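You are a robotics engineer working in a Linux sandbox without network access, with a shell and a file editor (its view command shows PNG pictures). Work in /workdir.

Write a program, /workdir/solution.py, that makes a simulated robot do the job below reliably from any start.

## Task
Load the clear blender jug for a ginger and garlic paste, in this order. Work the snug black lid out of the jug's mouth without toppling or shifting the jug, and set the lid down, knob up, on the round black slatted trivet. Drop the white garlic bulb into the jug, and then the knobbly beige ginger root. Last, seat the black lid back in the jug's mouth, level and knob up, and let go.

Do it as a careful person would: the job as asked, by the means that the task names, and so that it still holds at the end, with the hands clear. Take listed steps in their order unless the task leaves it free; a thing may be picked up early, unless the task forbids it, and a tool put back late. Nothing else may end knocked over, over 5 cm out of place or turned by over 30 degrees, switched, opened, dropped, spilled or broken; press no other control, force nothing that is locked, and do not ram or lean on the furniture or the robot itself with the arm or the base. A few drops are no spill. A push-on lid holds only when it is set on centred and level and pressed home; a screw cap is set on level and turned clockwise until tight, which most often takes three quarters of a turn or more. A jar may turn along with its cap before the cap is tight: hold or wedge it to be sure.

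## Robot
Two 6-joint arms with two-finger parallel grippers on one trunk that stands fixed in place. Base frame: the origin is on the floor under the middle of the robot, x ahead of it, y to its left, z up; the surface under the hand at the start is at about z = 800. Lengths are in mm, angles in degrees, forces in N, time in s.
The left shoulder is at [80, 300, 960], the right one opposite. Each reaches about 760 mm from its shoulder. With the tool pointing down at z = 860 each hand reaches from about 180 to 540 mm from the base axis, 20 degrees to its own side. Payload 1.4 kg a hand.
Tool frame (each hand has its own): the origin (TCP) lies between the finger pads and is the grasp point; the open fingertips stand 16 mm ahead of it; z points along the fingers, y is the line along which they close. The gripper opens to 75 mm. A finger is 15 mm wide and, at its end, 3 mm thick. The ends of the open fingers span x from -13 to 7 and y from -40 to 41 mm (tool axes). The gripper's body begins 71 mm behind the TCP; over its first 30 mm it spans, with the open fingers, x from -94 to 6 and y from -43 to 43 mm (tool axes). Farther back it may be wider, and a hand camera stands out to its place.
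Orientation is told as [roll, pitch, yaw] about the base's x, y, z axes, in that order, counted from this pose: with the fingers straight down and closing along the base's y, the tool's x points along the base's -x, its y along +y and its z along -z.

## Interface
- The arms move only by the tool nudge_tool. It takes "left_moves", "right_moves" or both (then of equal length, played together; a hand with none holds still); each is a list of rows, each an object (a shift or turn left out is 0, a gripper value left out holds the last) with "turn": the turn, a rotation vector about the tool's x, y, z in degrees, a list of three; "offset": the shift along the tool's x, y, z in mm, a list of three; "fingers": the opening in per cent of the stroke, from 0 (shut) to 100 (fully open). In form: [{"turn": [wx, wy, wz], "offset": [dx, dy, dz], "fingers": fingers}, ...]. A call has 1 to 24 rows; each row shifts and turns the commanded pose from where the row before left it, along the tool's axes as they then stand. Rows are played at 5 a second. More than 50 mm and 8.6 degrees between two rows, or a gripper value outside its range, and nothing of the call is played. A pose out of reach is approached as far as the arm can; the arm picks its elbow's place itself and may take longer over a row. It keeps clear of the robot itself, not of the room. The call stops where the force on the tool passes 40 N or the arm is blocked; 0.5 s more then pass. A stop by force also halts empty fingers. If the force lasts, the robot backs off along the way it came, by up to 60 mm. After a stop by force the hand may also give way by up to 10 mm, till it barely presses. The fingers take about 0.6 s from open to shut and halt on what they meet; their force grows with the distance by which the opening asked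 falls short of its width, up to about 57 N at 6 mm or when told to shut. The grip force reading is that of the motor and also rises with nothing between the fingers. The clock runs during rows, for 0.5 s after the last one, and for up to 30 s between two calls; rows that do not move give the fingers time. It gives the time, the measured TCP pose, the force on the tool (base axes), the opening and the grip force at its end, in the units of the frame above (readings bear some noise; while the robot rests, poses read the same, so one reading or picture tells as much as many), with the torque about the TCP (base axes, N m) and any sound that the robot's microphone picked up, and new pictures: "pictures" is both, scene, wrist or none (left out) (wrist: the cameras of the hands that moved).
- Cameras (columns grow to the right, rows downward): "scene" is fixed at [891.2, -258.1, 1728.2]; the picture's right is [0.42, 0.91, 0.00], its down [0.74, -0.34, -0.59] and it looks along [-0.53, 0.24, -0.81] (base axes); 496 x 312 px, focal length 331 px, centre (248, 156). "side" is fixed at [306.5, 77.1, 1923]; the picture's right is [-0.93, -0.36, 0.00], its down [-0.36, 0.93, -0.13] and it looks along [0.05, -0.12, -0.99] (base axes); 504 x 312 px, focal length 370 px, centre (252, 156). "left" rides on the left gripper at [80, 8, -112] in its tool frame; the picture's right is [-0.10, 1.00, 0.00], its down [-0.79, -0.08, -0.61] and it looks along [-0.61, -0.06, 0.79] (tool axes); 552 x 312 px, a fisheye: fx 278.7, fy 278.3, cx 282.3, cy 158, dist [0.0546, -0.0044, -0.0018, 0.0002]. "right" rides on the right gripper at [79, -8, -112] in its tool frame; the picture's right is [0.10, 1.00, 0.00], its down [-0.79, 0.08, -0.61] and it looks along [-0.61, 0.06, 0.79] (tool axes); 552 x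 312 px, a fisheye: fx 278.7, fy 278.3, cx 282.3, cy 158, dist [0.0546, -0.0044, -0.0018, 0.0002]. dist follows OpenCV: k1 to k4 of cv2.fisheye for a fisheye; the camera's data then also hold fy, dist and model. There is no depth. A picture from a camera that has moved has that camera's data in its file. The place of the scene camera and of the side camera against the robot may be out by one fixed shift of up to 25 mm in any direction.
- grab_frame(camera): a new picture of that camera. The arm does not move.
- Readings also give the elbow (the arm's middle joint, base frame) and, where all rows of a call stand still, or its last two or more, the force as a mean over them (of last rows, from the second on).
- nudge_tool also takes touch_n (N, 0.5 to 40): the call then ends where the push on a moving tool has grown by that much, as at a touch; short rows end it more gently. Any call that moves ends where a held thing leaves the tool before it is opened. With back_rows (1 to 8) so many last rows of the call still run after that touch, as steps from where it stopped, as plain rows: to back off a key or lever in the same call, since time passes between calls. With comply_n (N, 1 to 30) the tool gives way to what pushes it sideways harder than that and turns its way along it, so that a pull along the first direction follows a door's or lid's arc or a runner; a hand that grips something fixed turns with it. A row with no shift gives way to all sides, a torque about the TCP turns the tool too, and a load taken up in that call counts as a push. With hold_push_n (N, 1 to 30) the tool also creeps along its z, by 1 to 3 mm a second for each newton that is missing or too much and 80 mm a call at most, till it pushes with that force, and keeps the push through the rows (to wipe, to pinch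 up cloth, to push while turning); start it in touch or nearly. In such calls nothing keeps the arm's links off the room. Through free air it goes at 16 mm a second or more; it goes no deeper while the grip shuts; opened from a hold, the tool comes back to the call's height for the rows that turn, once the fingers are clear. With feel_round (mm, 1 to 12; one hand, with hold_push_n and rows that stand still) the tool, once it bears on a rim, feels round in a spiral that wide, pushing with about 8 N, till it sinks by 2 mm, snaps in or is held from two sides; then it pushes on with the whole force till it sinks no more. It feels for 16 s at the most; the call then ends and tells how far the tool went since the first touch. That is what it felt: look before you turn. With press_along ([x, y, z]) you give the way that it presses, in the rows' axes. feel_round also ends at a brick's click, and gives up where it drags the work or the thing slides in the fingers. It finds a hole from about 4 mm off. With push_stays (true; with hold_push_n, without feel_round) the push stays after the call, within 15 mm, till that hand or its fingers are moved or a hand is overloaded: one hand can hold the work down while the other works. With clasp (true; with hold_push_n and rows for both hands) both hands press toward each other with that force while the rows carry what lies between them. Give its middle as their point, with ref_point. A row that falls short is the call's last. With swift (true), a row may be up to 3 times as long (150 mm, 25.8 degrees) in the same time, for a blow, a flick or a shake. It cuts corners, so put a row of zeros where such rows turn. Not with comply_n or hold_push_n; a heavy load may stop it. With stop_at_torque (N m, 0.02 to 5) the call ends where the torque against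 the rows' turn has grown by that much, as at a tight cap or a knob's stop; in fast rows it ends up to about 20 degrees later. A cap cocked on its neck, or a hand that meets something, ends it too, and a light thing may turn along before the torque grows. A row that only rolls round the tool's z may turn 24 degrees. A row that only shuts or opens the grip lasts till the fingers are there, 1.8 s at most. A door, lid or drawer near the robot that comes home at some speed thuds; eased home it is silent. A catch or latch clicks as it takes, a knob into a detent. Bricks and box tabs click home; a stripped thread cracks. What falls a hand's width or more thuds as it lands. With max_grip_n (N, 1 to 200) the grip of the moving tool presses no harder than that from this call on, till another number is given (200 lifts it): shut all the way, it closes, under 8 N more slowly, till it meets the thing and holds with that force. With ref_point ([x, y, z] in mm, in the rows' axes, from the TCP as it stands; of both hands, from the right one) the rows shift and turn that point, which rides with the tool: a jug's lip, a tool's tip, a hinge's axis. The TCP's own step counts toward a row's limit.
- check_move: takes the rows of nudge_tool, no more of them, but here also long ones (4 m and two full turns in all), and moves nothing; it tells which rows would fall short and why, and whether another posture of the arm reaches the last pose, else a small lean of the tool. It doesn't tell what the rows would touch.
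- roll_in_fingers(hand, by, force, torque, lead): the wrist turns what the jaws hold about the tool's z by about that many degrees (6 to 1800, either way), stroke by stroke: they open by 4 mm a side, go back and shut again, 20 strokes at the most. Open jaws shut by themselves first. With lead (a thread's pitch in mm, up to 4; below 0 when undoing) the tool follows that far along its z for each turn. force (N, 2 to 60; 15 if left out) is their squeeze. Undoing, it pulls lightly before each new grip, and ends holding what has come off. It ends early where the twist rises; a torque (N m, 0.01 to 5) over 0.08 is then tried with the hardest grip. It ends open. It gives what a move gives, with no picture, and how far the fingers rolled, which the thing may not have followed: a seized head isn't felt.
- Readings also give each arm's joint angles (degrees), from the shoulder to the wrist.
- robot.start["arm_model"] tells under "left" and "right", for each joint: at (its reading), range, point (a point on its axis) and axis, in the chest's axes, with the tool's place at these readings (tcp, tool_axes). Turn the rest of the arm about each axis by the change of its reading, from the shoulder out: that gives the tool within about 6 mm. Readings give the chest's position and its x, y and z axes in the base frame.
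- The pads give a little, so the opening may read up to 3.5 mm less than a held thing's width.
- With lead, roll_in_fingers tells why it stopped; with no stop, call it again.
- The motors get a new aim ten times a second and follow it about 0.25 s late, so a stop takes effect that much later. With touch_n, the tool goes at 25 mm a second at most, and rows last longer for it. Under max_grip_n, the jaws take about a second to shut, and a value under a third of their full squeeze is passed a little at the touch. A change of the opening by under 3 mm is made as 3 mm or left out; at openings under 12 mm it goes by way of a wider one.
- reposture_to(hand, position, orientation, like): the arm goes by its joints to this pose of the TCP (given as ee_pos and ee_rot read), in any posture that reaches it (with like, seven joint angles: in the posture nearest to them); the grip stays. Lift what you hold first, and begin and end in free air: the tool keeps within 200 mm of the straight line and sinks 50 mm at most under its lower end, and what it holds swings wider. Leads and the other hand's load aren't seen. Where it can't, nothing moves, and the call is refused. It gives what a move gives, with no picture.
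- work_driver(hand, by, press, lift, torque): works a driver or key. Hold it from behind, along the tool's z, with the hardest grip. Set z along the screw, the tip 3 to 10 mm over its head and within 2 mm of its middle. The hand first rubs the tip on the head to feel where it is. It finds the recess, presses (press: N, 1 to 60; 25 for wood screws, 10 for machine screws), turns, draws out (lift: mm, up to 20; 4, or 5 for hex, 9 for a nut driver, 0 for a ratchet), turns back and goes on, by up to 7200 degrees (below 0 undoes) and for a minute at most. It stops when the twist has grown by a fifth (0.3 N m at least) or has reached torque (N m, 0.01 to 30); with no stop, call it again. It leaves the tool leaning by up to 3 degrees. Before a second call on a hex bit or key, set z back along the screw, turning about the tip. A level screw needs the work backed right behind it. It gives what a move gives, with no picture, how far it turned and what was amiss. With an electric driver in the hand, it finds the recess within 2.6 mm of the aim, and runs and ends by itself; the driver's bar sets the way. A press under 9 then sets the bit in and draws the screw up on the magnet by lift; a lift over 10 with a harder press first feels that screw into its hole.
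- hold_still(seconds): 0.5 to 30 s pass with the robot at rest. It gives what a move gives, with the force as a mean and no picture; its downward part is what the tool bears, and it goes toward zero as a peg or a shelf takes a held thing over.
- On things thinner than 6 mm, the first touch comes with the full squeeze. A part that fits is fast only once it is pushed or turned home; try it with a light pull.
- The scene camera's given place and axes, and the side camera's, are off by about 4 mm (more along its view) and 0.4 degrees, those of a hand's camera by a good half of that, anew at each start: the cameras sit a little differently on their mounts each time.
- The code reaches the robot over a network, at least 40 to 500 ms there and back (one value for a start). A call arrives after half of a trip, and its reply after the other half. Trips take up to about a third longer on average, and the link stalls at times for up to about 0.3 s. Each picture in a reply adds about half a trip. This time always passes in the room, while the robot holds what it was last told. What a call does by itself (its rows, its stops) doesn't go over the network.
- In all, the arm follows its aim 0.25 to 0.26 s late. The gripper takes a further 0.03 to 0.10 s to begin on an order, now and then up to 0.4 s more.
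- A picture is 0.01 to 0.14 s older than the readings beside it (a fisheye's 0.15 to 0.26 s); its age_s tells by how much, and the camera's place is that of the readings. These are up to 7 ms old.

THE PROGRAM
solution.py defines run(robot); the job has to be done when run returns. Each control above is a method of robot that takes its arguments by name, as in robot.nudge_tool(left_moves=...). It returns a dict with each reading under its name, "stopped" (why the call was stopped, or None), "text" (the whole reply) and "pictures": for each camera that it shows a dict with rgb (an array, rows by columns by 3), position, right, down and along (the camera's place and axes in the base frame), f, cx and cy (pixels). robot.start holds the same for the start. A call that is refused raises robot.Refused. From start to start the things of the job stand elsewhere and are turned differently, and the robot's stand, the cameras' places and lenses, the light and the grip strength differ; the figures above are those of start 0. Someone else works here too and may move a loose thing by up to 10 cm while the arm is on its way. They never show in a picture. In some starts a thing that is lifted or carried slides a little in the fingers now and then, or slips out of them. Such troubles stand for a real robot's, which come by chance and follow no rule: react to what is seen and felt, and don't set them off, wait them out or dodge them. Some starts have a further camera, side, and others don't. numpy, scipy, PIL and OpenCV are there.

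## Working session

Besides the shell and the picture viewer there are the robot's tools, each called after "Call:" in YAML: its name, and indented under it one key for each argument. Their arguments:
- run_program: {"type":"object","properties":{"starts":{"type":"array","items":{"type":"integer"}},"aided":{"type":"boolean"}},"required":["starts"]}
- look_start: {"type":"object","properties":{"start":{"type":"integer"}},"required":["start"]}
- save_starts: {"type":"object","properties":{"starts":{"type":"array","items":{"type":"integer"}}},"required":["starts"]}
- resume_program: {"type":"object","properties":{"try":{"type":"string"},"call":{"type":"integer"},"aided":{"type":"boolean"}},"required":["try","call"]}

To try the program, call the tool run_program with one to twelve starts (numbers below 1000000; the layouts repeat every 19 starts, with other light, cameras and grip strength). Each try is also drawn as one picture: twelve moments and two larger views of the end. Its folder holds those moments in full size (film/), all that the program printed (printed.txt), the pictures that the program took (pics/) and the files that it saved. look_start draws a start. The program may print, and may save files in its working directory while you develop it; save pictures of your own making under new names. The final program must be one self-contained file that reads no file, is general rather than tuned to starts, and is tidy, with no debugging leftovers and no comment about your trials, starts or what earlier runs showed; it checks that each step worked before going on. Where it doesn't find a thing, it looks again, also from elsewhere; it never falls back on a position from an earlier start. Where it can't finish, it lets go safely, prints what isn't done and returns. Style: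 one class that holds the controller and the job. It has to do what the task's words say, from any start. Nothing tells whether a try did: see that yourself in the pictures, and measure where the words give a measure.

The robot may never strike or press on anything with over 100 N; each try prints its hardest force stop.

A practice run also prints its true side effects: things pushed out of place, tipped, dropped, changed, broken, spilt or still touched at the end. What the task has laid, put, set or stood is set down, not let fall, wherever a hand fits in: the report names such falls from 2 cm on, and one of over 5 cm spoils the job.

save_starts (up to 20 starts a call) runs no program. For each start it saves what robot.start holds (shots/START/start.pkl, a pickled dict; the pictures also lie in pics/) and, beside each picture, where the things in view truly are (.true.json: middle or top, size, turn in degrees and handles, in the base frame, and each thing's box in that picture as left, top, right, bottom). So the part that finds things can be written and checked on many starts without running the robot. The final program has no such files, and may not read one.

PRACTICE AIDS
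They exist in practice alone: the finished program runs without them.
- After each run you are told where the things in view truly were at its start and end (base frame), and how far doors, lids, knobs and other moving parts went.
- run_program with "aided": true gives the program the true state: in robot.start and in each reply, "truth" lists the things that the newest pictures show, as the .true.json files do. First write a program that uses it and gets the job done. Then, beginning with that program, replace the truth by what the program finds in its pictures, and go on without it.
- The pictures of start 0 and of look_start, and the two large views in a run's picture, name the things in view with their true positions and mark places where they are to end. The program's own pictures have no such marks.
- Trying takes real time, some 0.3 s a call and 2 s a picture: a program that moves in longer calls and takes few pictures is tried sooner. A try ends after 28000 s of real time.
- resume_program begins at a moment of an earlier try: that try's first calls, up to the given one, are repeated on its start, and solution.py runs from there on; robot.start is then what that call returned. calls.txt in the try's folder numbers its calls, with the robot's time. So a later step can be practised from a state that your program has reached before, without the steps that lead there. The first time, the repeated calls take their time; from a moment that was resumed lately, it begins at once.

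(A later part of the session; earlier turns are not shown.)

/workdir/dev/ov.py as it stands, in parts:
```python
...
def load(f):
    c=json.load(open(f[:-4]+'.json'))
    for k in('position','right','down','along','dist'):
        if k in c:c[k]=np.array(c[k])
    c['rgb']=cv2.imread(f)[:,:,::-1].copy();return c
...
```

View /workdir/pics/m0.png

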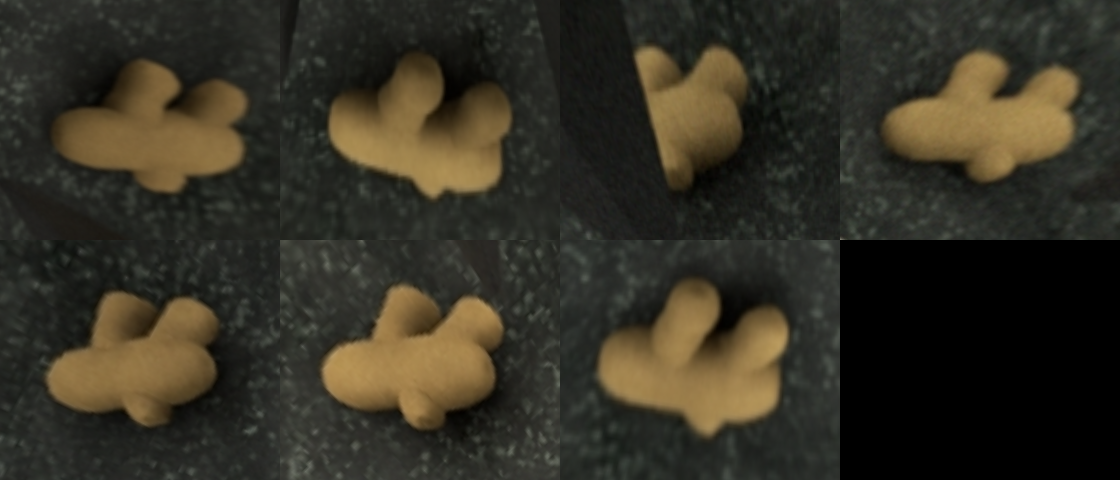

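```bash
cd /workdir; ls; ls dev runs; cat dev/kin.py dev/base.py
```

```text
dev
pics
runs
shots
solution.py
start0
summ.py
dev:
__pycache__
base.py
exp.py
kin.py
lidfits.pkl
mont.py
ov.py
pp.sh
t1.py
t2.py
t3.py
t4.py
t5.py
t6.py
t7.py
t7b.py
vis.py

runs:
002_start0
003_start2
004_start2
005_start2
005_start8
006_start0
006_start1
006_start14
006_start6
import numpy as np
from scipy.spatial.transform import Rotation as Rot
R0=np.diag([-1.,1,-1])
def rv(v): return Rot.from_rotvec(np.asarray(v,float),degrees=True).as_matrix()
def rvec(R): return Rot.from_matrix(R).as_rotvec(degrees=True)
def from_rpy(r): return Rot.from_euler('xyz',r,degrees=True).as_matrix()@R0
def to_rpy(R): return Rot.from_matrix(R@R0).as_euler('xyz',degrees=True)
def aim(heading,tilt,spin=0.):
    return rv([0,0,heading])@rv([0,-tilt,0])@rv([0,0,spin])@R0
def rod(a,t):
    K=np.array([[0,-a[2],a[1]],[a[2],0,-a[0]],[-a[1],a[0],0]])
    return np.eye(3)+np.sin(t)*K+(1-np.cos(t))*K@K
class Kin:
    J=[0,1,3,4,5,6]
    def __init__(s,m,chest):
        s.q0=np.array(m['at'])[s.J]; s.rng=np.array(m['range'])[s.J]
        s.pt=np.array(m['point'])[s.J]+chest; s.ax=np.array(m['axis'])[s.J]
        s.ax/=np.linalg.norm(s.ax,axis=1)[:,None]
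        s.tcp=np.array(m['tcp'])+chest; s.R=Rot.from_matrix(np.array(m['tool_axes']).T).as_matrix()
    def fk(s,q):
        R=np.eye(3);t=np.zeros(3);P=[];A=[]
        for i in range(6):
            P.append(R@s.pt[i]+t);A.append(R@s.ax[i])
            Ri=rod(s.ax[i],np.radians(q[i]-s.q0[i]))
            t=t+R@(s.pt[i]-Ri@s.pt[i]);R=R@Ri
        return R@s.tcp+t,R@s.R,np.array(P),np.array(A)
    def ik(s,p,R,q=None,it=60):
        q=np.array(s.q0 if q is None else q,float)
        for _ in range(it):
            p1,R1,P,A=s.fk(q)
            e=np.r_[p-p1,200*np.radians(rvec(R@R1.T))]
            if np.linalg.norm(e)<0.05: break
            J=np.vstack([np.cross(A,p1-P).T,200*A.T])
            dq=np.degrees(np.linalg.solve(J.T@J+25*np.eye(6),J.T@e))
            dq*=min(1,20/np.abs(dq).max())
            q=np.clip(q+dq,s.rng[:,0],s.rng[:,1])
        return q,np.linalg.norm(e)
from kin import *
import cv2,pickle
np.set_printoptions(precision=1,suppress=True,linewidth=200)
def project(c,P):
    P=np.asarray(P,float)-c['position']
    x,y,z=P@c['right'],P@c['down'],P@c['along']
    if 'dist' in c:
        r=np.hypot(x,y)+1e-9;t=np.arctan2(r,z);k=c['dist']
        td=t*(1+k[0]*t**2+k[1]*t**4+k[2]*t**6+k[3]*t**8)
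        return np.stack([c['cx']+c['f']*td*x/r,c['cy']+c['fy']*td*y/r],-1)
    return np.stack([c['cx']+c['f']*x/z,c['cy']+c['f']*y/z],-1)
def rays(c,uv):
    uv=np.asarray(uv,float)
    x=(uv[...,0]-c['cx'])/c['f'];y=(uv[...,1]-c['cy'])/c.get('fy',c['f'])
    if 'dist' in c:
        td=np.hypot(x,y)+1e-9;t=td.copy();k=c['dist']
        for _ in range(6): t=td/(1+k[0]*t**2+k[1]*t**4+k[2]*t**6+k[3]*t**8)
        x,y,z=np.sin(t)*x/td,np.sin(t)*y/td,np.cos(t)
    else: z=np.ones_like(x)
    d=x[...,None]*c['right']+y[...,None]*c['down']+z[...,None]*c['along']
    return d/np.linalg.norm(d,axis=-1,keepdims=True)
class Bot:
    def __init__(s,robot):
        s.robot=robot;s.r=robot.start;s.T={};s.note(s.r)
        d=robot.start if 'arm_model' in robot.start else pickle.load(open('/workdir/shots/0/start.pkl','rb'))
        s.K={h:Kin(d['arm_model'][h],np.array([0,0,960.])) for h in('left','right')}
    def note(s,r):
        if 'left_ee_pos' in r: s.r=r
        for t in r.get('truth') or []: s.T[t['name']]=t
        return r
    def pose(s,h): return np.array(s.r[h+'_ee_pos']),from_rpy(s.r[h+'_ee_rot'])
    def q(s,h): return np.array(s.r[h+'_joint angles'])[Kin.J]
    def torows(s,h,path):
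        p,R=s.pose(h);rows=[]
        for p1,R1 in path:
            rows.append({'offset':(R.T@(p1-p)).tolist(),'turn':rvec(R.T@R1).tolist()});p,R=p1,R1
        return rows
    def play(s,h,rows,**k):
        for i in range(0,len(rows),24):
            kk=dict(k)
            if i+24<len(rows): kk.pop('pictures',None)
            r=s.note(s.robot.nudge_tool(**{h+'_moves':rows[i:i+24]},**kk))
            if r['stopped']: print('STOPPED',r['stopped']);break
        return r
    def line(s,h,p1,R1=None,step=40,**k):
        p,R=s.pose(h);R1=R if R1 is None else R1;p1=np.array(p1,float)
        w=rvec(R1@R.T);n=int(max(1,np.ceil(np.linalg.norm(p1-p)/step),np.ceil(np.linalg.norm(w)/8)))
        return s.play(h,s.torows(h,[(p+(p1-p)*i/n,rv(w*i/n)@R) for i in range(1,n+1)]),**k)
    def jmove(s,h,p1,R1,**k):
        K=s.K[h];q0=s.q(h);q1,e=K.ik(np.array(p1,float),R1,q0)
        if e>1: print('IK fail',h,p1,e,q1)
        for n in range(1,100):
            path=[K.fk(q0+(q1-q0)*i/n)[:2] for i in range(1,n+1)]
            rows=s.torows(h,path)
            if max(np.linalg.norm(r['offset']) for r in rows)<45 and max(np.linalg.norm(r['turn']) for r in rows)<8: break
        return s.play(h,rows,**k)
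    def grip(s,h,f,**k): return s.play(h,[{'fingers':f}],**k)
    def show(s,h,tag=''):
        r=s.r;print(tag,h,'t',r['time'],r[h+'_ee_pos'],r[h+'_ee_rot'],'F',r[h+'_contact_force'],'T',r[h+'_wrist_torque'],'w',r[h+'_grip_width'],r[h+'_grip_force'],'q',s.q(h))
    def truth(s,*names):
        for n in names:
            for k,t in s.T.items():
                if n in k and 'seed' not in k: print('     ',k,t['centre'],'yaw',t.get('yaw'),'tilt',t.get('tilt'),t.get('foot_top_z'),t.get('handles'))
    def snap(s,c): return s.note(s.robot.grab_frame(camera=c))['pictures'][c]
    def heading(s,h,p): return np.degrees(np.arctan2(p[1]-(300 if h=='left' else -300),p[0]-60))
```

```bash
cd /workdir; cat dev/vis.py; cat dev/exp.py; cat dev/ov.py dev/mont.py dev/pp.sh
```

```text
from base import *
UP=np.array([0,0,1.])
def unit(v): return v/np.linalg.norm(v,axis=-1,keepdims=True)
def across(a):
    u=unit(np.cross(a,[0,1,0.] if abs(a[1])<.9 else [1,0,0.]));return u,np.cross(a,u)
def sample(img,uv):
    uv=uv.astype(np.float32);sh=uv.shape[:-1];uv=uv.reshape(-1,sh[-1],2)
    return cv2.remap(img,uv[...,0],uv[...,1],cv2.INTER_LINEAR).reshape(sh+img.shape[2:])
def edges(c):
    img=cv2.GaussianBlur((c['rgb'].astype(np.float32)/255)**.6,(0,0),1.0 if 'dist' in c else .6)
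    gx=cv2.Scharr(img,-1,1,0)/32;gy=cv2.Scharr(img,-1,0,1)/32
    power=(gx*gx+gy*gy).sum(2);floor=max(2*np.percentile(power,30),2e-5)
    lx,ly=gx.sum(2)/3**.5,gy.sum(2)/3**.5;m=np.hypot(lx,ly)
    c['J']=np.dstack([(gx*gx-gy*gy).sum(2),(2*gx*gy).sum(2),lx*m,ly*m]).astype(np.float32)
    c['power']=(power+floor).astype(np.float32)
    if 'free' not in c: c['free']=np.ones(power.shape,np.float32)
    c['field']=c['J']*(c['free']/c['power'])[...,None]
    return c
ANG=np.linspace(0,2*np.pi,96,endpoint=False)
def outline(c,centre,axis,profile,n,shade,whole):
    u,v=across(axis);ring=np.cos(ANG)[:,None]*u+np.sin(ANG)[:,None]*v
    P=np.concatenate([r*ring+z*axis for r,z in profile])
    d=centre+P-c['position'];w=unit(d.mean(0));a,b=across(w)
    g=np.c_[d@a,d@b]/np.maximum(d@w,1)[:,None]
    k=cv2.convexHull((g*1000).astype(np.float32),returnPoints=False)[:,0];k=np.r_[k,k[0]]
    s=np.r_[0,np.cumsum(np.linalg.norm(np.diff(unit(d[k]),axis=0),axis=1))]
    t=np.arange(n)*s[-1]/n
    P=np.stack([np.interp(t,s,P[k,i]) for i in range(3)],1)
    uv=project(c,centre+P);T=unit(np.roll(uv,-1,0)-np.roll(uv,1,0));N=np.c_[T[:,1],-T[:,0]]
    N*=np.sign(((uv-uv.mean(0))*N).sum())
    near=((project(c,centre+P+axis)-uv)*N).sum(1)<-.15*c['f']/np.linalg.norm(d.mean(0))
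    signed=near&(shade!=0)
    D=np.c_[N[:,0]**2-N[:,1]**2,2*N[:,0]*N[:,1],shade*N]*np.c_[~signed,~signed,signed,signed]
    keep=near|whole
    return P[keep],uv[keep],N[keep],D[keep].astype(np.float32)
def contour(c,centre,axis,shape):
    return [np.concatenate(x) for x in zip(*[outline(c,centre,axis,*part) for part in shape])]
def seek(c,uv,N,D,span):
    t=np.arange(-span,span+.01,.5)
    pts=uv[:,None]+t[None,:,None]*N[:,None]
    e=np.maximum((sample(c['J'],pts)*D[:,None]).sum(2),0)
    peak=(e[:,1:-1]>=e[:,:-2])&(e[:,1:-1]>e[:,2:])
    q=e/(sample(c['power'],pts)+1e-9)*(e/(e.max(1,keepdims=True)+1e-12))**.25*np.exp(-.5*(t/(.7*span))**2)
    q=q[:,1:-1]*peak;k=q.argmax(1)+1;i=np.arange(len(k))
    a,b,d=np.sqrt(e[i,k-1]),np.sqrt(e[i,k]),np.sqrt(e[i,k+1])
    off=t[k]+.25*(a-d)/np.minimum(a-2*b+d,-1e-9)
    w=q[i,k-1]*(sample(c['free'],pts[None,i,k])[0]>.99)
    return np.where(w>0,off,0),w
def support(c,centre,axis,shape):
    P,uv,N,D=contour(c,centre,axis,shape);off,w=seek(c,uv,N,D,2.5)
    free=sample(c['free'],uv[None])[0]
    return (w*np.exp(-.5*(off/1.2)**2)).sum()/max(free.sum(),.6*len(uv))
def fit(c,centre,axis,shape,lean=4.,spans=(6,5,4,3,3,2,2),shift=(30,30,30)):
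    c0,a0=np.array(centre,float),axis;centre=c0.copy();u,v=across(a0)
    prior=1/np.r_[shift,np.radians([lean,lean])]
    for span in spans:
        P,uv,N,D=contour(c,centre,axis,shape);off,w=seek(c,uv,N,D,span)
        X=centre+P
        moves=[np.eye(3)[i] for i in range(3)]+[np.cross(a,P) for a in(u,v)]
        A=np.stack([((project(c,X+.01*m)-uv)*N).sum(1)*100 for m in moves],1)
        tw=np.cross(a0,axis);x0=np.r_[centre-c0,tw@u,tw@v];x=np.zeros(5)
        for _ in range(4):
            W=.3*w/(1+((off-A@x)/(.25*span))**2)
            x=np.linalg.solve(A.T@(A*W[:,None])+np.diag(prior**2),A.T@(W*off)-prior**2*x0)
        centre=centre+x[:3];axis=unit(axis+np.cross(x[3]*u+x[4]*v,axis))
    return centre,axis,support(c,centre,axis,shape)
def scan(c,centre,axis,shape,reach,depths=(0,),leans=((0,0),),keep=5):
    """candidates for the centre from a shift search"""
    F=cv2.GaussianBlur(c['field'],(0,0),1.5);m=reach+2;H,W=F.shape[:2]
    F=cv2.copyMakeBorder(F,2*m,2*m,2*m,2*m,0);w=unit(centre-c['position']);side=unit(np.cross(w,axis));fw=np.cross(axis,side)
    out=[]
    for d in depths:
        for a,b in leans:
            ax=rv(a*side+b*fw)@axis;ce=centre+d*w
            P,uv,N,Ds=contour(c,ce,ax,shape);S=np.zeros((2*reach+1,)*2,np.float32)
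            for (x,y),D in zip(np.rint(uv).astype(int),Ds):
                if -reach<x<W+reach and -reach<y<H+reach:
                    x+=2*m-reach;y+=2*m-reach;S+=F[y:y+2*reach+1,x:x+2*reach+1]@D
            y,x=np.unravel_index(S.argmax(),S.shape)
            w1=rays(c,project(c,ce)+[x-reach,y-reach]);turn=rv(np.degrees(np.cross(w,w1)))
            out.append((S.max()/len(uv),c['position']+w1*np.linalg.norm(ce-c['position']),turn@ax))
    return sorted(out,key=lambda o:-o[0])[:keep]
def toolframe(c,hand):
    sg=1 if hand=='left' else -1
    A=np.array([c['right'],c['down'],c['along']]).T
    return A
def gripmask(c,p,R,width,pad=7):
    m=np.ones(c['rgb'].shape[:2],np.uint8);h=width/2
    for s in(1,-1):
        pts=[(x,s*(h+y),z) for x,y,z in[(-12,0,17),(6,0,17),(6,4,17),(8,0,-66),(8,20,-60),(8,15,-35),(-90,0,-66),(-90,20,-66)]]
        uv=project(c,p+np.array(pts)@R.T);cv2.fillConvexPoly(m,cv2.convexHull(np.rint(uv).astype(np.int32)),0)
    uv=project(c,p+np.array([(x,y,z) for x in(-90,8) for y in(-50,0,50) for z in(-60,-100)])@R.T);cv2.fillConvexPoly(m,cv2.convexHull(np.rint(uv).astype(np.int32)),0)
    return cv2.erode(m,np.ones((2*pad+1,)*2,np.uint8)).astype(np.float32)
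# lid origin: centre of the underside of the disc (z=1005 on the jug)
def lidshape(R=73,t=13.5,f=5,hr=70,hz=8,kr=23.5,k0=15.5,k1=25,kf=1.5,khr=23.5,khz=23.5):
    return [([(R-1,0),(R,1),(R,t-f),(R-.3*f,t-.3*f),(R-f,t)],120,1,True),([(hr,hz)],80,-1,False),
            ([(kr-1,k0),(kr,k0+1),(kr,k1-kf),(kr-.3*kf,k1-.3*kf),(kr-kf,k1),(10,27)],40,1,True),([(khr,khz)],30,-1,False)]
LID=lidshape()
def show(c,items,S=1.5):
    from ov import canvas,draw
    im=canvas(c,S);fr=cv2.resize(c['free'],im.shape[1::-1])
    im[cv2.Canny((fr*255).astype('uint8'),50,100)>0]=(255,0,0)
    for ce,ax,sh in items: draw(im,c,ce+contour(c,ce,ax,sh)[0][::2],S)
    return im
def finger_edges(c,p,R,FING,width=75.):
    X=[];N=[]
    for s in(1,-1):
        V=(np.array(FING)+[0,width/2,0])*[1,s,1]
        for a,b in zip(V[:-1],V[1:]):
            ua,ub=project(c,p+np.array([a,b])@R.T);n=max(3,int(np.linalg.norm(ua-ub)/3))
            t=unit(ub-ua);X+=[a+(b-a)*(i+.5)/n for i in range(n)];N+=[s*np.array([t[1],-t[0]])]*n
    return p+np.array(X)@R.T,np.array(N)
def mount_fit(c,p,R,FING):
    X,N=finger_edges(c,p,R,FING);D=np.c_[0*N,N].astype(np.float32)
    g=np.array([a*c['right']+b*c['down']+d*c['along'] for a in range(-9,10) for b in range(-9,10) for d in(-6,-3,0,3,6)])
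    F=cv2.GaussianBlur(c['J']/(c['power'][...,None]+1e-3),(0,0),1)
    sh=g[(sample(F,project(c,X[None]+g[:,None]))*D).sum((1,2)).argmax()]
    for span in(3,2,2):
        uv=project(c,X+sh);off,w=seek(c,uv,N,D,span)
        A=np.stack([((project(c,X+sh+.01*m)-uv)*N).sum(1)*100 for m in np.eye(3)],1)
        W=w/(1+off**2);sh=sh+np.linalg.solve(A.T@(A*W[:,None])+.01*np.eye(3),A.T@(W*off))
    return R.T@sh,(w*np.exp(-.5*off**2)).mean()
from base import *
def run(robot):
    b=Bot(robot);log=[]
    k=np.array(b.T['blender lid']['handles'][0]);T0=dict(b.T)
    def snap(h,tag):
        c=b.snap(h);log.append(dict(cam=c,tag=tag,hand=h,q=b.q(h) if h in('left','right') else None,T=dict(b.T),r={a:v for a,v in b.r.items() if a not in('pictures','truth','text')}))
    for h in('left','right'): b.line(h,b.pose(h)[0]+[0,0,80])
    for h,sg in(('left',1),('right',-1)): b.jmove(h,[300,sg*400,1080],aim(sg*20,25))
    snap('scene','clear');snap('side','clear')
    for h,sg in(('left',1),('right',-1)):
        hd=b.heading(h,k);u=np.array([np.cos(np.radians(hd)),np.sin(np.radians(hd)),0])
        tilt=next(t for t in range(35,80,2) if b.K[h].ik(k+[0,0,50],aim(hd,t),[0,30,70,30,90,0])[1]<.5)+3
        for back,up,t in [(230,70,tilt-30),(140,70,tilt-15),(50,45,tilt)]:
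            b.jmove(h,k-u*back+[0,0,up],aim(hd,max(t,15)));snap(h,'lid')
        b.jmove(h,k-u*200+[0,0,70],aim(hd,35))
        if h=='left':
            t=np.array(T0['trivet']['centre']);hd=b.heading(h,t);u=np.array([np.cos(np.radians(hd)),np.sin(np.radians(hd)),0])
            b.jmove(h,[350,330,1060],aim(hd,20))
            b.jmove(h,t-u*130+[0,0,230],aim(hd,15));snap(h,'trivet')
        else:
            for n in('garlic bulb','ginger root'):
                t=np.array(T0[n]['centre']);hd=b.heading(h,t);u=np.array([np.cos(np.radians(hd)),np.sin(np.radians(hd)),0])
                b.jmove(h,[330,-330,1040],aim(hd,20))
                b.jmove(h,t-u*110+[0,0,130],aim(hd,12));snap(h,n)
        b.jmove(h,[300,sg*400,1080],aim(sg*20,25))
    pickle.dump(dict(log=log,T0=T0,model=robot.start['arm_model']),open('log.pkl','wb'))
from base import *
import json,sys
def load(f):
    c=json.load(open(f[:-4]+'.json'))
    for k in('position','right','down','along','dist'):
        if k in c:c[k]=np.array(c[k])
    c['rgb']=cv2.imread(f)[:,:,::-1].copy();return c
def circ(c,r,z,n=90):
    a=np.linspace(0,2*np.pi,n);return np.c_[c[0]+r*np.cos(a),c[1]+r*np.sin(a),np.full(n,z)]
def canvas(c,S=2,g=0.6):
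    im=(255*(c['rgb'][:,:,::-1]/255.)**g).astype('uint8')
    return cv2.resize(im,None,fx=S,fy=S,interpolation=cv2.INTER_CUBIC)
def draw(im,c,P,S=2,col=(0,255,0)):
    for u in project(c,P):
        if np.isfinite(u).all() and abs(u).max()<5000: cv2.circle(im,(int((u[0]+.5)*S-.5),int((u[1]+.5)*S-.5)),1,col,-1)
if __name__=='__main__':
    ims=[]
    for n in ['004_left','011_left','013_left','018_right']:
        c=load(f'../runs/003_start2/pics/{n}.png');im=canvas(c,1.5)
        for r,z in[(72,1005),(72,1012),(24,1028),(50,800)]: draw(im,c,circ([530,0],r,z),1.5)
        draw(im,c,circ([476,234],90,818),1.5);draw(im,c,circ([483,-188],22,821,20),1.5);draw(im,c,np.array([[530,-108,z] for z in range(880,980,5)]),1.5)
        ims.append(im)
    cv2.imwrite('../pics/m0.png',np.vstack([np.hstack(ims[:2]),np.hstack(ims[2:])]))
import sys,glob,cv2,numpy as np
# usage: mont.py out cols scale gamma files...
out,cols,sc,g=sys.argv[1],int(sys.argv[2]),float(sys.argv[3]),float(sys.argv[4])
ims=[]
for f in sys.argv[5:]:
    im=cv2.imread(f);im=(255*(im/255.)**g).astype('uint8')
    im=cv2.resize(im,(int(552*sc),int(312*sc)),interpolation=cv2.INTER_CUBIC if sc>1 else cv2.INTER_AREA)
    cv2.putText(im,'/'.join(f.split('/')[-3::2])[-34:],(3,12),0,0.4,(0,255,255),1);ims.append(im)
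while len(ims)%cols: ims.append(ims[0]*0)
cv2.imwrite(out,np.vstack([np.hstack(ims[i:i+cols]) for i in range(0,len(ims),cols)]))
#!/bin/bash
d=$(ls -d /workdir/runs/*/ | tail -${1:-1})
for x in $d; do echo "== $x"; cut -c1-250 $x/printed.txt; done
```

```bash
cd /workdir; python dev/mont.py pics/a.png 2 1.4 0.8 start0/pics/000_scene.png start0/pics/000_side.png start0/pics/000_left.png start0/pics/000_right.png; ls runs/006_start0/pics runs/004_start2/pics; cat runs/004_start2/printed.txt | cut -c1-260 | head -60; cat shots/0/pics/000_scene.true.json | head -c 3000
```

```text
runs/004_start2/pics:
000_left.json
000_left.png
000_right.json
000_right.png
000_scene.json
000_scene.png
000_side.json
000_side.png
004_right.json
004_right.png
010_left.json
010_left.png
011_right.json
011_right.png
014_left.json
014_left.png
015_right.json
015_right.png
016_left.json
016_left.png
017_left.json
017_left.png
018_left.json
018_left.png
019_left.json
019_left.png
021_left.json
021_left.png
022_left.json
022_left.png
023_left.json
023_left.png
024_left.json
024_left.png
026_left.json
026_left.png
027_left.json
027_left.png
028_right.json
028_right.png
029_scene.json
029_scene.png

runs/006_start0/pics:
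000_left.json
000_left.png
000_right.json
000_right.png
000_scene.json
000_scene.png
000_side.json
000_side.png
006_scene.json
006_scene.png
007_side.json
007_side.png
009_left.json
009_left.png
011_left.json
011_left.png
014_left.json
014_left.png
018_left.json
018_left.png
022_right.json
022_right.png
024_right.json
024_right.png
026_right.json
026_right.png
031_right.json
031_right.png
035_right.json
035_right.png
 right t 4.2 [426.7, -68.2, 1003.3] [-0.7, -52.3, 33.3] F [0.9, -0.3, 0.2] T [0.01, -0.01, 0.08] w 75.0 0.1 q [ 32.3   0.3 112.3  15.1  89.9  -0.6]
 left t 9.2 [536.8, -7.1, 1045.2] [0.1, -52.4, -32.7] F [5.3, -4.6, 3.9] T [0.06, 0.08, 0.01] w 75.0 0.0 q [32.8 30.6 64.2 32.8 90.2  0.1]
 left t 10.3 [533.7, -6.0, 1044.5] [-0.7, -52.1, -32.1] F [5.7, -3.7, 5.1] T [-0.05, 0.01, 0.05] w 75.0 0.0 q [32.8 30.  65.2 32.7 89.9  0.4]
grip left t 12.2 [533.5, -5.4, 1043.9] [-0.9, -52.1, -31.6] F [3.1, -1.6, 2.8] T [-0.11, -0.07, 0.02] w 50.3 58.8 q [32.8 29.8 65.4 32.7 90.   0.7]
      blender lid [529.0, 0.0, 1012.0] yaw -90.0 tilt 0 [993.0, 1032.0] [[529.0, 0.0, 1026.0]]
      blender jug [530.0, -25.0, 903.0] yaw -90.0 tilt 0 [800.0, 1005.0] [[530.0, -108.0, 927.0]]
pull left t 13.9 [532.0, -4.7, 1044.2] [-0.9, -51.7, -31.6] F [-4.0, 2.2, -0.6] T [-0.15, -0.16, 0.03] w 50.3 58.9 q [32.8 29.8 65.1 33.4 90.   0.7]
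      blender lid [528.0, 0.0, 1013.0] yaw -90.0 tilt 0 [992.0, 1033.0] [[528.0, 0.0, 1026.0]]
      blender jug [530.0, -25.0, 903.0] yaw -90.0 tilt 0 [800.0, 1005.0] [[530.0, -108.0, 927.0]]
pull left t 15.4 [530.7, -3.3, 1044.9] [-0.9, -50.9, -31.6] F [-3.8, 3.4, -4.1] T [-0.08, -0.09, 0.0] w 50.3 58.7 q [32.8 30.1 64.  35.  90.   0.7]
      blender lid [526.0, 2.0, 1013.0] yaw -90.0 tilt 1 [992.0, 1035.0] [[526.0, 2.0, 1027.0]]
      blender jug [530.0, -25.0, 903.0] yaw -90.0 tilt 0 [800.0, 1005.0] [[530.0, -108.0, 927.0]]
pull left t 16.9 [530.1, -2.5, 1046.2] [-0.8, -50.3, -31.7] F [-3.5, 3.4, -3.5] T [-0.09, -0.11, 0.02] w 50.3 59.2 q [32.7 30.6 62.6 36.5 90.   0.7]
      blender lid [525.0, 2.0, 1015.0] yaw -90.0 tilt 2 [992.0, 1037.0] [[526.0, 2.0, 1028.0]]
      blender jug [530.0, -25.0, 903.0] yaw -90.0 tilt 0 [800.0, 1006.0] [[530.0, -108.0, 927.0]]
pull left t 18.3 [529.3, -1.8, 1048.5] [-0.8, -49.6, -31.7] F [-3.5, 2.5, -3.6] T [-0.09, -0.07, 0.03] w 50.3 58.8 q [32.7 31.1 60.8 38.4 90.   0.7]
      blender lid [524.0, 3.0, 1017.0] yaw -90.0 tilt 2 [993.0, 1041.0] [[524.0, 3.0, 1030.0]]
      blender jug [529.0, -25.0, 903.0] yaw -90.0 tilt 1 [800.0, 1006.0] [[529.0, -108.0, 928.0]]
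pull left t 19.8 [529.1, -0.9, 1054.4] [-0.6, -49.6, -31.7] F [-5.0, 3.5, -4.5] T [-0.1, -0.12, 0.0] w 50.3 59.1 q [32.7 31.4 59.1 39.9 90.2  0.6]
      blender lid [524.0, 4.0, 1023.0] yaw -90.0 tilt 2 [999.0, 1047.0] [[524.0, 4.0, 1036.0]]
      blender jug [530.0, -25.0, 903.0] yaw -90.0 tilt 0 [800.0, 1005.0] [[531.0, -108.0, 927.0]]
pull left t 21.2 [524.9, 2.5, 1054.9] [-0.4, -47.9, -31.9] F [-4.3, 1.9, -3.8] T [-0.06, -0.09, 0.07] w 50.3 58.9 q [32.6 31.8 57.2 43.1 90.2  0.5]
      blender lid [519.0, 8.0, 1024.0] yaw -90.0 tilt 4 [997.0, 1050.0] [[519.0, 8.0, 1037.0]]
      blender jug [530.0, -25.0, 903.0] yaw -90.0 tilt 0 [800.0, 1005.0] [[531.0, -108.0, 927.0]]
pull left t 22.7 [523.5, 2.9, 1057.8] [-0.4, -47.5, -31.9] F [-5.2, 3.3, -4.1] T [-0.06, -0.09, 0.03] w 50.3 58.8 q [32.7 32.1 55.8 44.6 90.2  0.5]
      blender lid [517.0, 9.0, 1027.0] yaw -90.0 tilt 4 [999.0, 1054.0] [[518.0, 8.0, 1040.0]]
      blender jug [530.0, -25.0, 903.0] yaw -90.0 tilt 0 [800.0, 1005.0] [[531.0, -108.0, 927.0]]
pull left t 24.2 [523.4, 3.2, 1064.0] [-0.4, -47.5, -31.9] F [-6.1, 3.2, -5.0] T [-0.03, -0.05, 0.02] w 50.3 59.1 q [32.6 32.6 53.5 46.3 90.2  0.5]
      blender lid [517.0, 9.0, 1033.0] yaw -90.0 tilt 4 [1006.0, 1060.0] [[518.0, 9.0, 1046.0]]
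      blender jug [530.0, -25.0, 903.0] yaw -90.0 tilt 0 [800.0, 1005.0] [[531.0, -108.0, 927.0]]
pull left t 25.7 [523.5, 3.5, 1067.4] [-0.4, -47.5, -31.9] F [-5.9, 4.4, -4.3] T [-0.02, -0.04, 0.02] w 50.3 59.1 q [32.6 33.  52.1 47.4 90.1  0.5]
      blender lid [517.0, 9.0, 1036.0] yaw -90.0 tilt 4 [1009.0, 1064.0] [[518.0, 9.0, 1050.0]]
      blender jug [530.0, -25.0, 903.0] yaw -90.0 tilt 0 [800.0, 1005.0] [[531.0, -108.0, 927.0]]
pull left t 27.2 [525.0, 2.8, 1073.7] [-0.4, -47.6, -31.9] F [-2.6, 2.3, -2.3] T [-0.07, -0.03, 0.04] w 50.3 58.5 q [32.6 34.2 48.6 49.6 90.1  0.4]
      blender lid [518.0, 8.0, 1043.0] yaw -90.0 tilt 4 [1015.0, 1070.0] [[519.0, 8.0, 1056.0]]
      blender jug [530.0, -25.0, 903.0] yaw -90.0 tilt 0 [800.0, 1005.0] [[531.0, -108.0, 927.0]]
{"time_s": 0.0, "things": [{"name": "blender lid", "centre": [494.0, -55.0, 1012.0], "size": [148.0, 144.0, 39.0], "yaw": 166.0, "tilt": 0, "foot_top_z": [993.0, 1032.0], "handles": [[494.0, -55.0, 1026.0]], "box": [221, 152, 279, 203]}, {"name": "trivet", "centre": [441.0, 241.0, 809.0], "size": [180.0, 180.0, 18.0], "yaw": 95.0, "tilt": 0, "foot_top_z": [800.0, 818.0], "box": [296, 142, 350, 187]}, {"name": "garlic bulb", "centre": [457.0, -279.0, 821.0], "size": [45.0, 45.0, 41.0], "yaw": -48.0, "tilt": 0, "foot_top_z": [800.0, 841.0], "box": [168, 222, 184, 237]}, {"name": "blender jug", "centre": [470.0, -49.0, 903.0], "size": [190.0, 136.0, 205.0], "yaw": 166.0, "tilt": 0, "foot_top_z": [800.0, 1005.0], "handles": [[389.0, -30.0, 927.0]], "box": [225, 150, 274, 228]}, {"name": "ginger root", "centre": [565.0, -227.0, 815.0], "size": [93.0, 66.0, 30.0], "yaw": -26.0, "tilt": 0, "foot_top_z": [800.0, 830.0], "box": [193, 239, 217, 272]}, {"name": "seed husk", "centre": [504.0, 634.0, 808.0], "size":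 [28.0, 16.0, 9.0], "yaw": 10.0, "tilt": 0, "foot_top_z": [804.0, 813.0]}, {"name": "right burner knob", "centre": [757.0, -344.0, 868.0], "handles": [[746.0, -344.0, 868.0]], "moves": "turns", "axis": [-1.0, 0.0, 0.0], "pivot": [767.0, -344.0, 868.0], "now": 0.0, "shut_open": [0.0, 180.0]}, {"name": "husk bowl", "centre": [500.0, 650.0, 818.0], "size": [120.0, 117.0, 36.0], "yaw": -90.0, "tilt": 0, "foot_top_z": [800.0, 836.0], "box": [413, 118, 451, 148]}, {"name": "sponge", "centre": [660.0, -550.0, 816.0], "corners": [[701.0, -586.0, 803.0], [677.0, -499.0, 803.0], [619.0, -514.0, 803.0], [643.0, -601.0, 829.0]], "top_z": 832.0}, {"name": "seed husk", "centre": [482.0, 656.0, 808.0], "size": [28.0, 16.0, 8.0], "yaw": 80.0, "tilt": 0, "foot_top_z": [804.0, 812.0]}, {"name": "seed husk", "centre": [512.0, 664.0, 808.0], "size": [28.0, 17.0, 8.0], "yaw": -70.0, "tilt": 0, "foot_top_z": [804.0, 812.0]}, {"name": "jackfruit seed", "centre": [678.0, 565.0, 811.0], "size": [33.0, 20.0, 14.0], "yaw": -47.0, "tilt": 0, "foot_top_z": [804.0, 818.0], "box": [445, 179, 452, 187]}, {"name": "jackfruit seed", "centre": [700.0, 573.0, 812.0], "size": [33.0, 17.0, 16.0], "yaw": 0.0, "tilt": 0, "foot_top_z": [804.0, 820.0], "box": [451, 183, 460, 192]}, {"name": "jackfruit seed", "centre": [713.0, 558.0, 810.0], "size": [29.0, 19.0, 12.0], "yaw": -7.0, "tilt": 0, "foot_top_z": [804.0, 816.0]}, {"name": "jackfruit seed", "centre": [688.0, 595.0, 811.0], "size": [29.0, 19.0, 15.0], "yaw": -76.0, "tilt": 0, "foot_top_z": [804.0, 819.0], "box": [454, 179, 462, 185]}, {"name": "jackfruit seed", "centre": [671.0, 621.0, 811.0], "size": [31.0, 20.0, 14.0], "yaw": 59.0, "tilt": 0, "foot_top_z": [804.0, 818.0], "box": [455, 172, 464, 178]}]}
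```

View /workdir/pics/a.png

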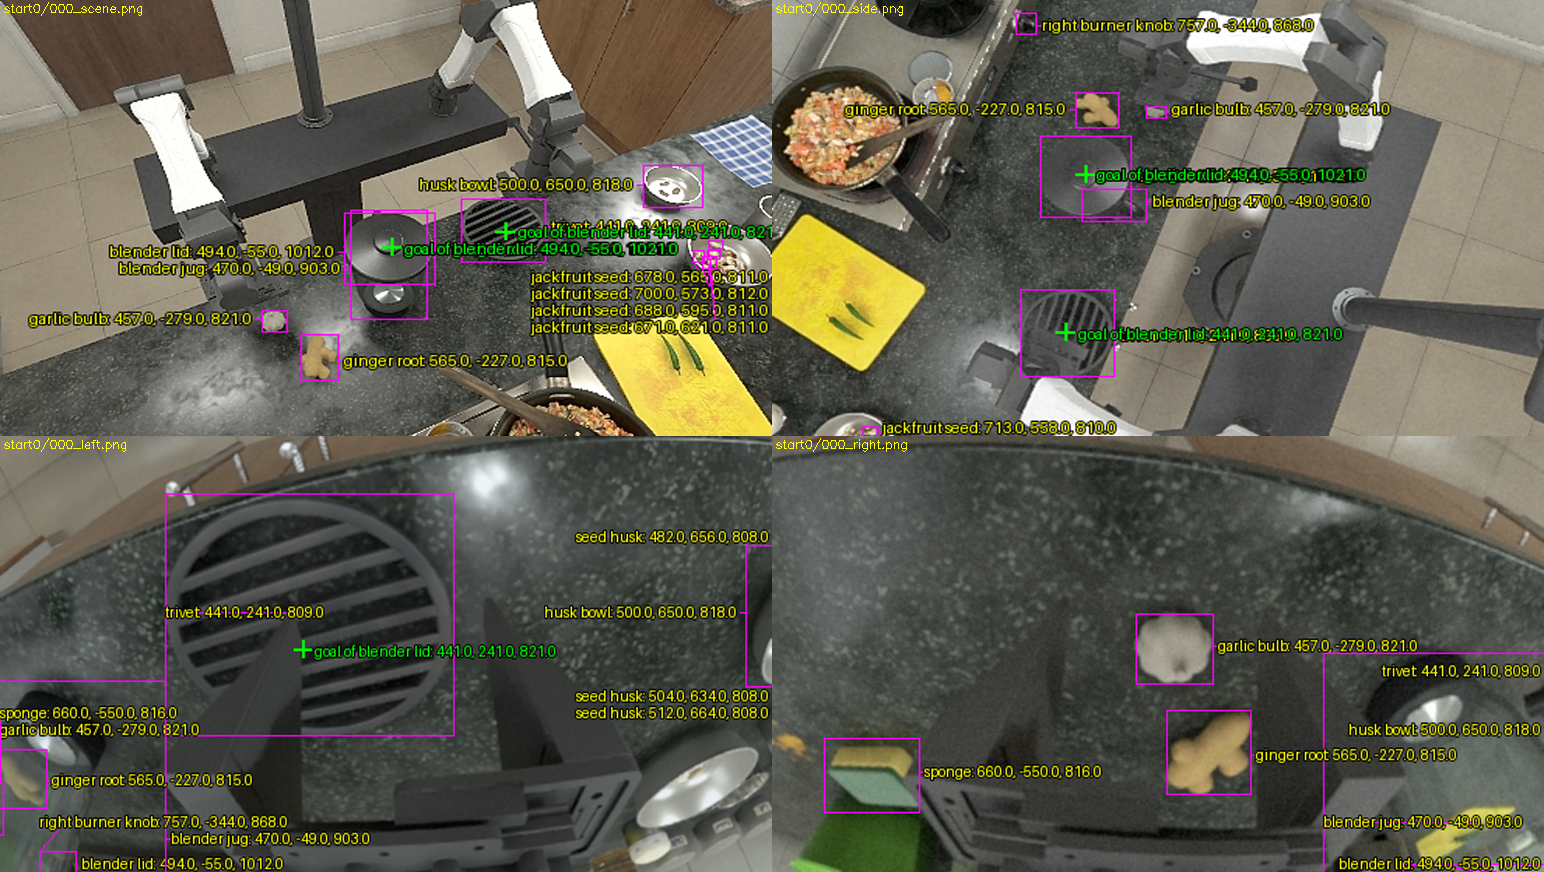

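```bash
cd /workdir; d=runs/006_start1/pics; ls $d/*.png | wc -l; python dev/mont.py pics/a.png 3 1.0 0.7 $(ls $d/*.png | tail -11) runs/004_start2/pics/014_left.png runs/004_start2/pics/027_left.png runs/004_start2/pics/028_right.png runs/004_start2/pics/029_scene.png; cat summ.py; python - <<'E'
import json,glob
for s in range(19):
    T={}
    for f in glob.glob(f'/workdir/shots/{s}/pics/*.true.json'):
        for t in json.load(open(f))['things']: T[t['name']]=t
    g=lambda n:[int(v) for v in T[n]['centre'][:2]] if n in T else None
    print(s,'lid',g('blender lid'),'hyaw',T['blender jug']['yaw'],'triv',g('trivet'),'gar',g('garlic bulb'),'gin',g('ginger root'),T['ginger root']['yaw'],'K',g('right burner knob'))
E
```

```text
15
import pickle,json,glob,sys
import numpy as np
for s in range(19):
    d=pickle.load(open(f'shots/{s}/start.pkl','rb'))
    T={}
    for f in glob.glob(f'shots/{s}/pics/*.true.json'):
        for t in json.load(open(f))['things']:
            T[t['name']]=t
    print('---',s,list(d['pictures']),d['left_ee_pos'],d['right_ee_pos'], d['chest position'], 'scene',d['pictures']['scene']['position'], d['pictures']['scene']['f'])
    for n in ['blender lid','blender jug','trivet','garlic bulb','ginger root']:
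        t=T.get(n)
        if t: print('  ',n,t['centre'],t['size'],t['yaw'],t['foot_top_z'],t.get('handles'))
        else: print('  ',n,'NONE')
    print('   others',sorted(set(T)-set(['blender lid','blender jug','trivet','garlic bulb','ginger root'])))
0 lid [494, -55] hyaw 166.0 triv [441, 241] gar [457, -279] gin [565, -227] -26.0 K [757, -344]
1 lid [506, 60] hyaw -147.0 triv [549, 295] gar [469, -153] gin [584, -237] -138.0 K [757, -244]
2 lid [530, 0] hyaw -90.0 triv [476, 234] gar [483, -188] gin [494, -299] 19.0 K [707, -294]
3 lid [530, 0] hyaw -90.0 triv [456, 255] gar [375, -36] gin [485, -327] 37.0 K [707, -294]
4 lid [559, 62] hyaw -115.0 triv [593, 303] gar [422, -206] gin [593, -254] 31.0 K [807, -244]
5 lid [566, -36] hyaw -101.0 triv [630, 291] gar [454, -318] gin [593, -330] -57.0 K [807, -344]
6 lid [428, 113] hyaw -120.0 triv [516, 348] gar [415, -93] gin [390, -210] -112.0 K [707, -244]
7 lid [580, -50] hyaw -90.0 triv [437, 141] gar [459, -89] gin [536, -290] 91.0 K [757, -344]
8 lid [449, 89] hyaw 149.0 triv [455, 377] gar [465, -68] gin [530, -225] -90.0 K [707, -244]
9 lid [526, 52] hyaw -164.0 triv [507, 340] gar [536, -117] gin [633, -205] 47.0 K [807, -244]
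10 lid [465, 18] hyaw 76.0 triv [465, 319] gar [452, -206] gin [562, -202] -134.0 K [757, -244]
11 lid [555, -4] hyaw 152.0 triv [500, 245] gar [452, -186] gin [585, -247] -171.0 K [807, -294]
12 lid [530, 0] hyaw -90.0 triv [508, 352] gar [397, -132] gin [533, -295] 51.0 K [707, -294]
13 lid [580, 0] hyaw -90.0 triv [499, 335] gar [391, -276] gin [577, -227] -60.0 K [757, -294]
14 lid [630, 0] hyaw -90.0 triv [546, 217] gar [487, -217] gin [579, -302] 104.0 K [807, -294]
15 lid [454, -12] hyaw 166.0 triv [581, 241] gar [452, -288] gin [573, -284] 80.0 K [757, -294]
16 lid [630, 50] hyaw -90.0 triv [539, 282] gar [433, -234] gin [529, -234] 168.0 K [807, -244]
17 lid [502, -90] hyaw -80.0 triv [436, 216] gar [381, -174] gin [571, -380] 113.0 K [757, -344]
18 lid [522, -57] hyaw 147.0 triv [647, 339] gar [507, -260] gin [647, -261] -54.0 K [807, -294]
```

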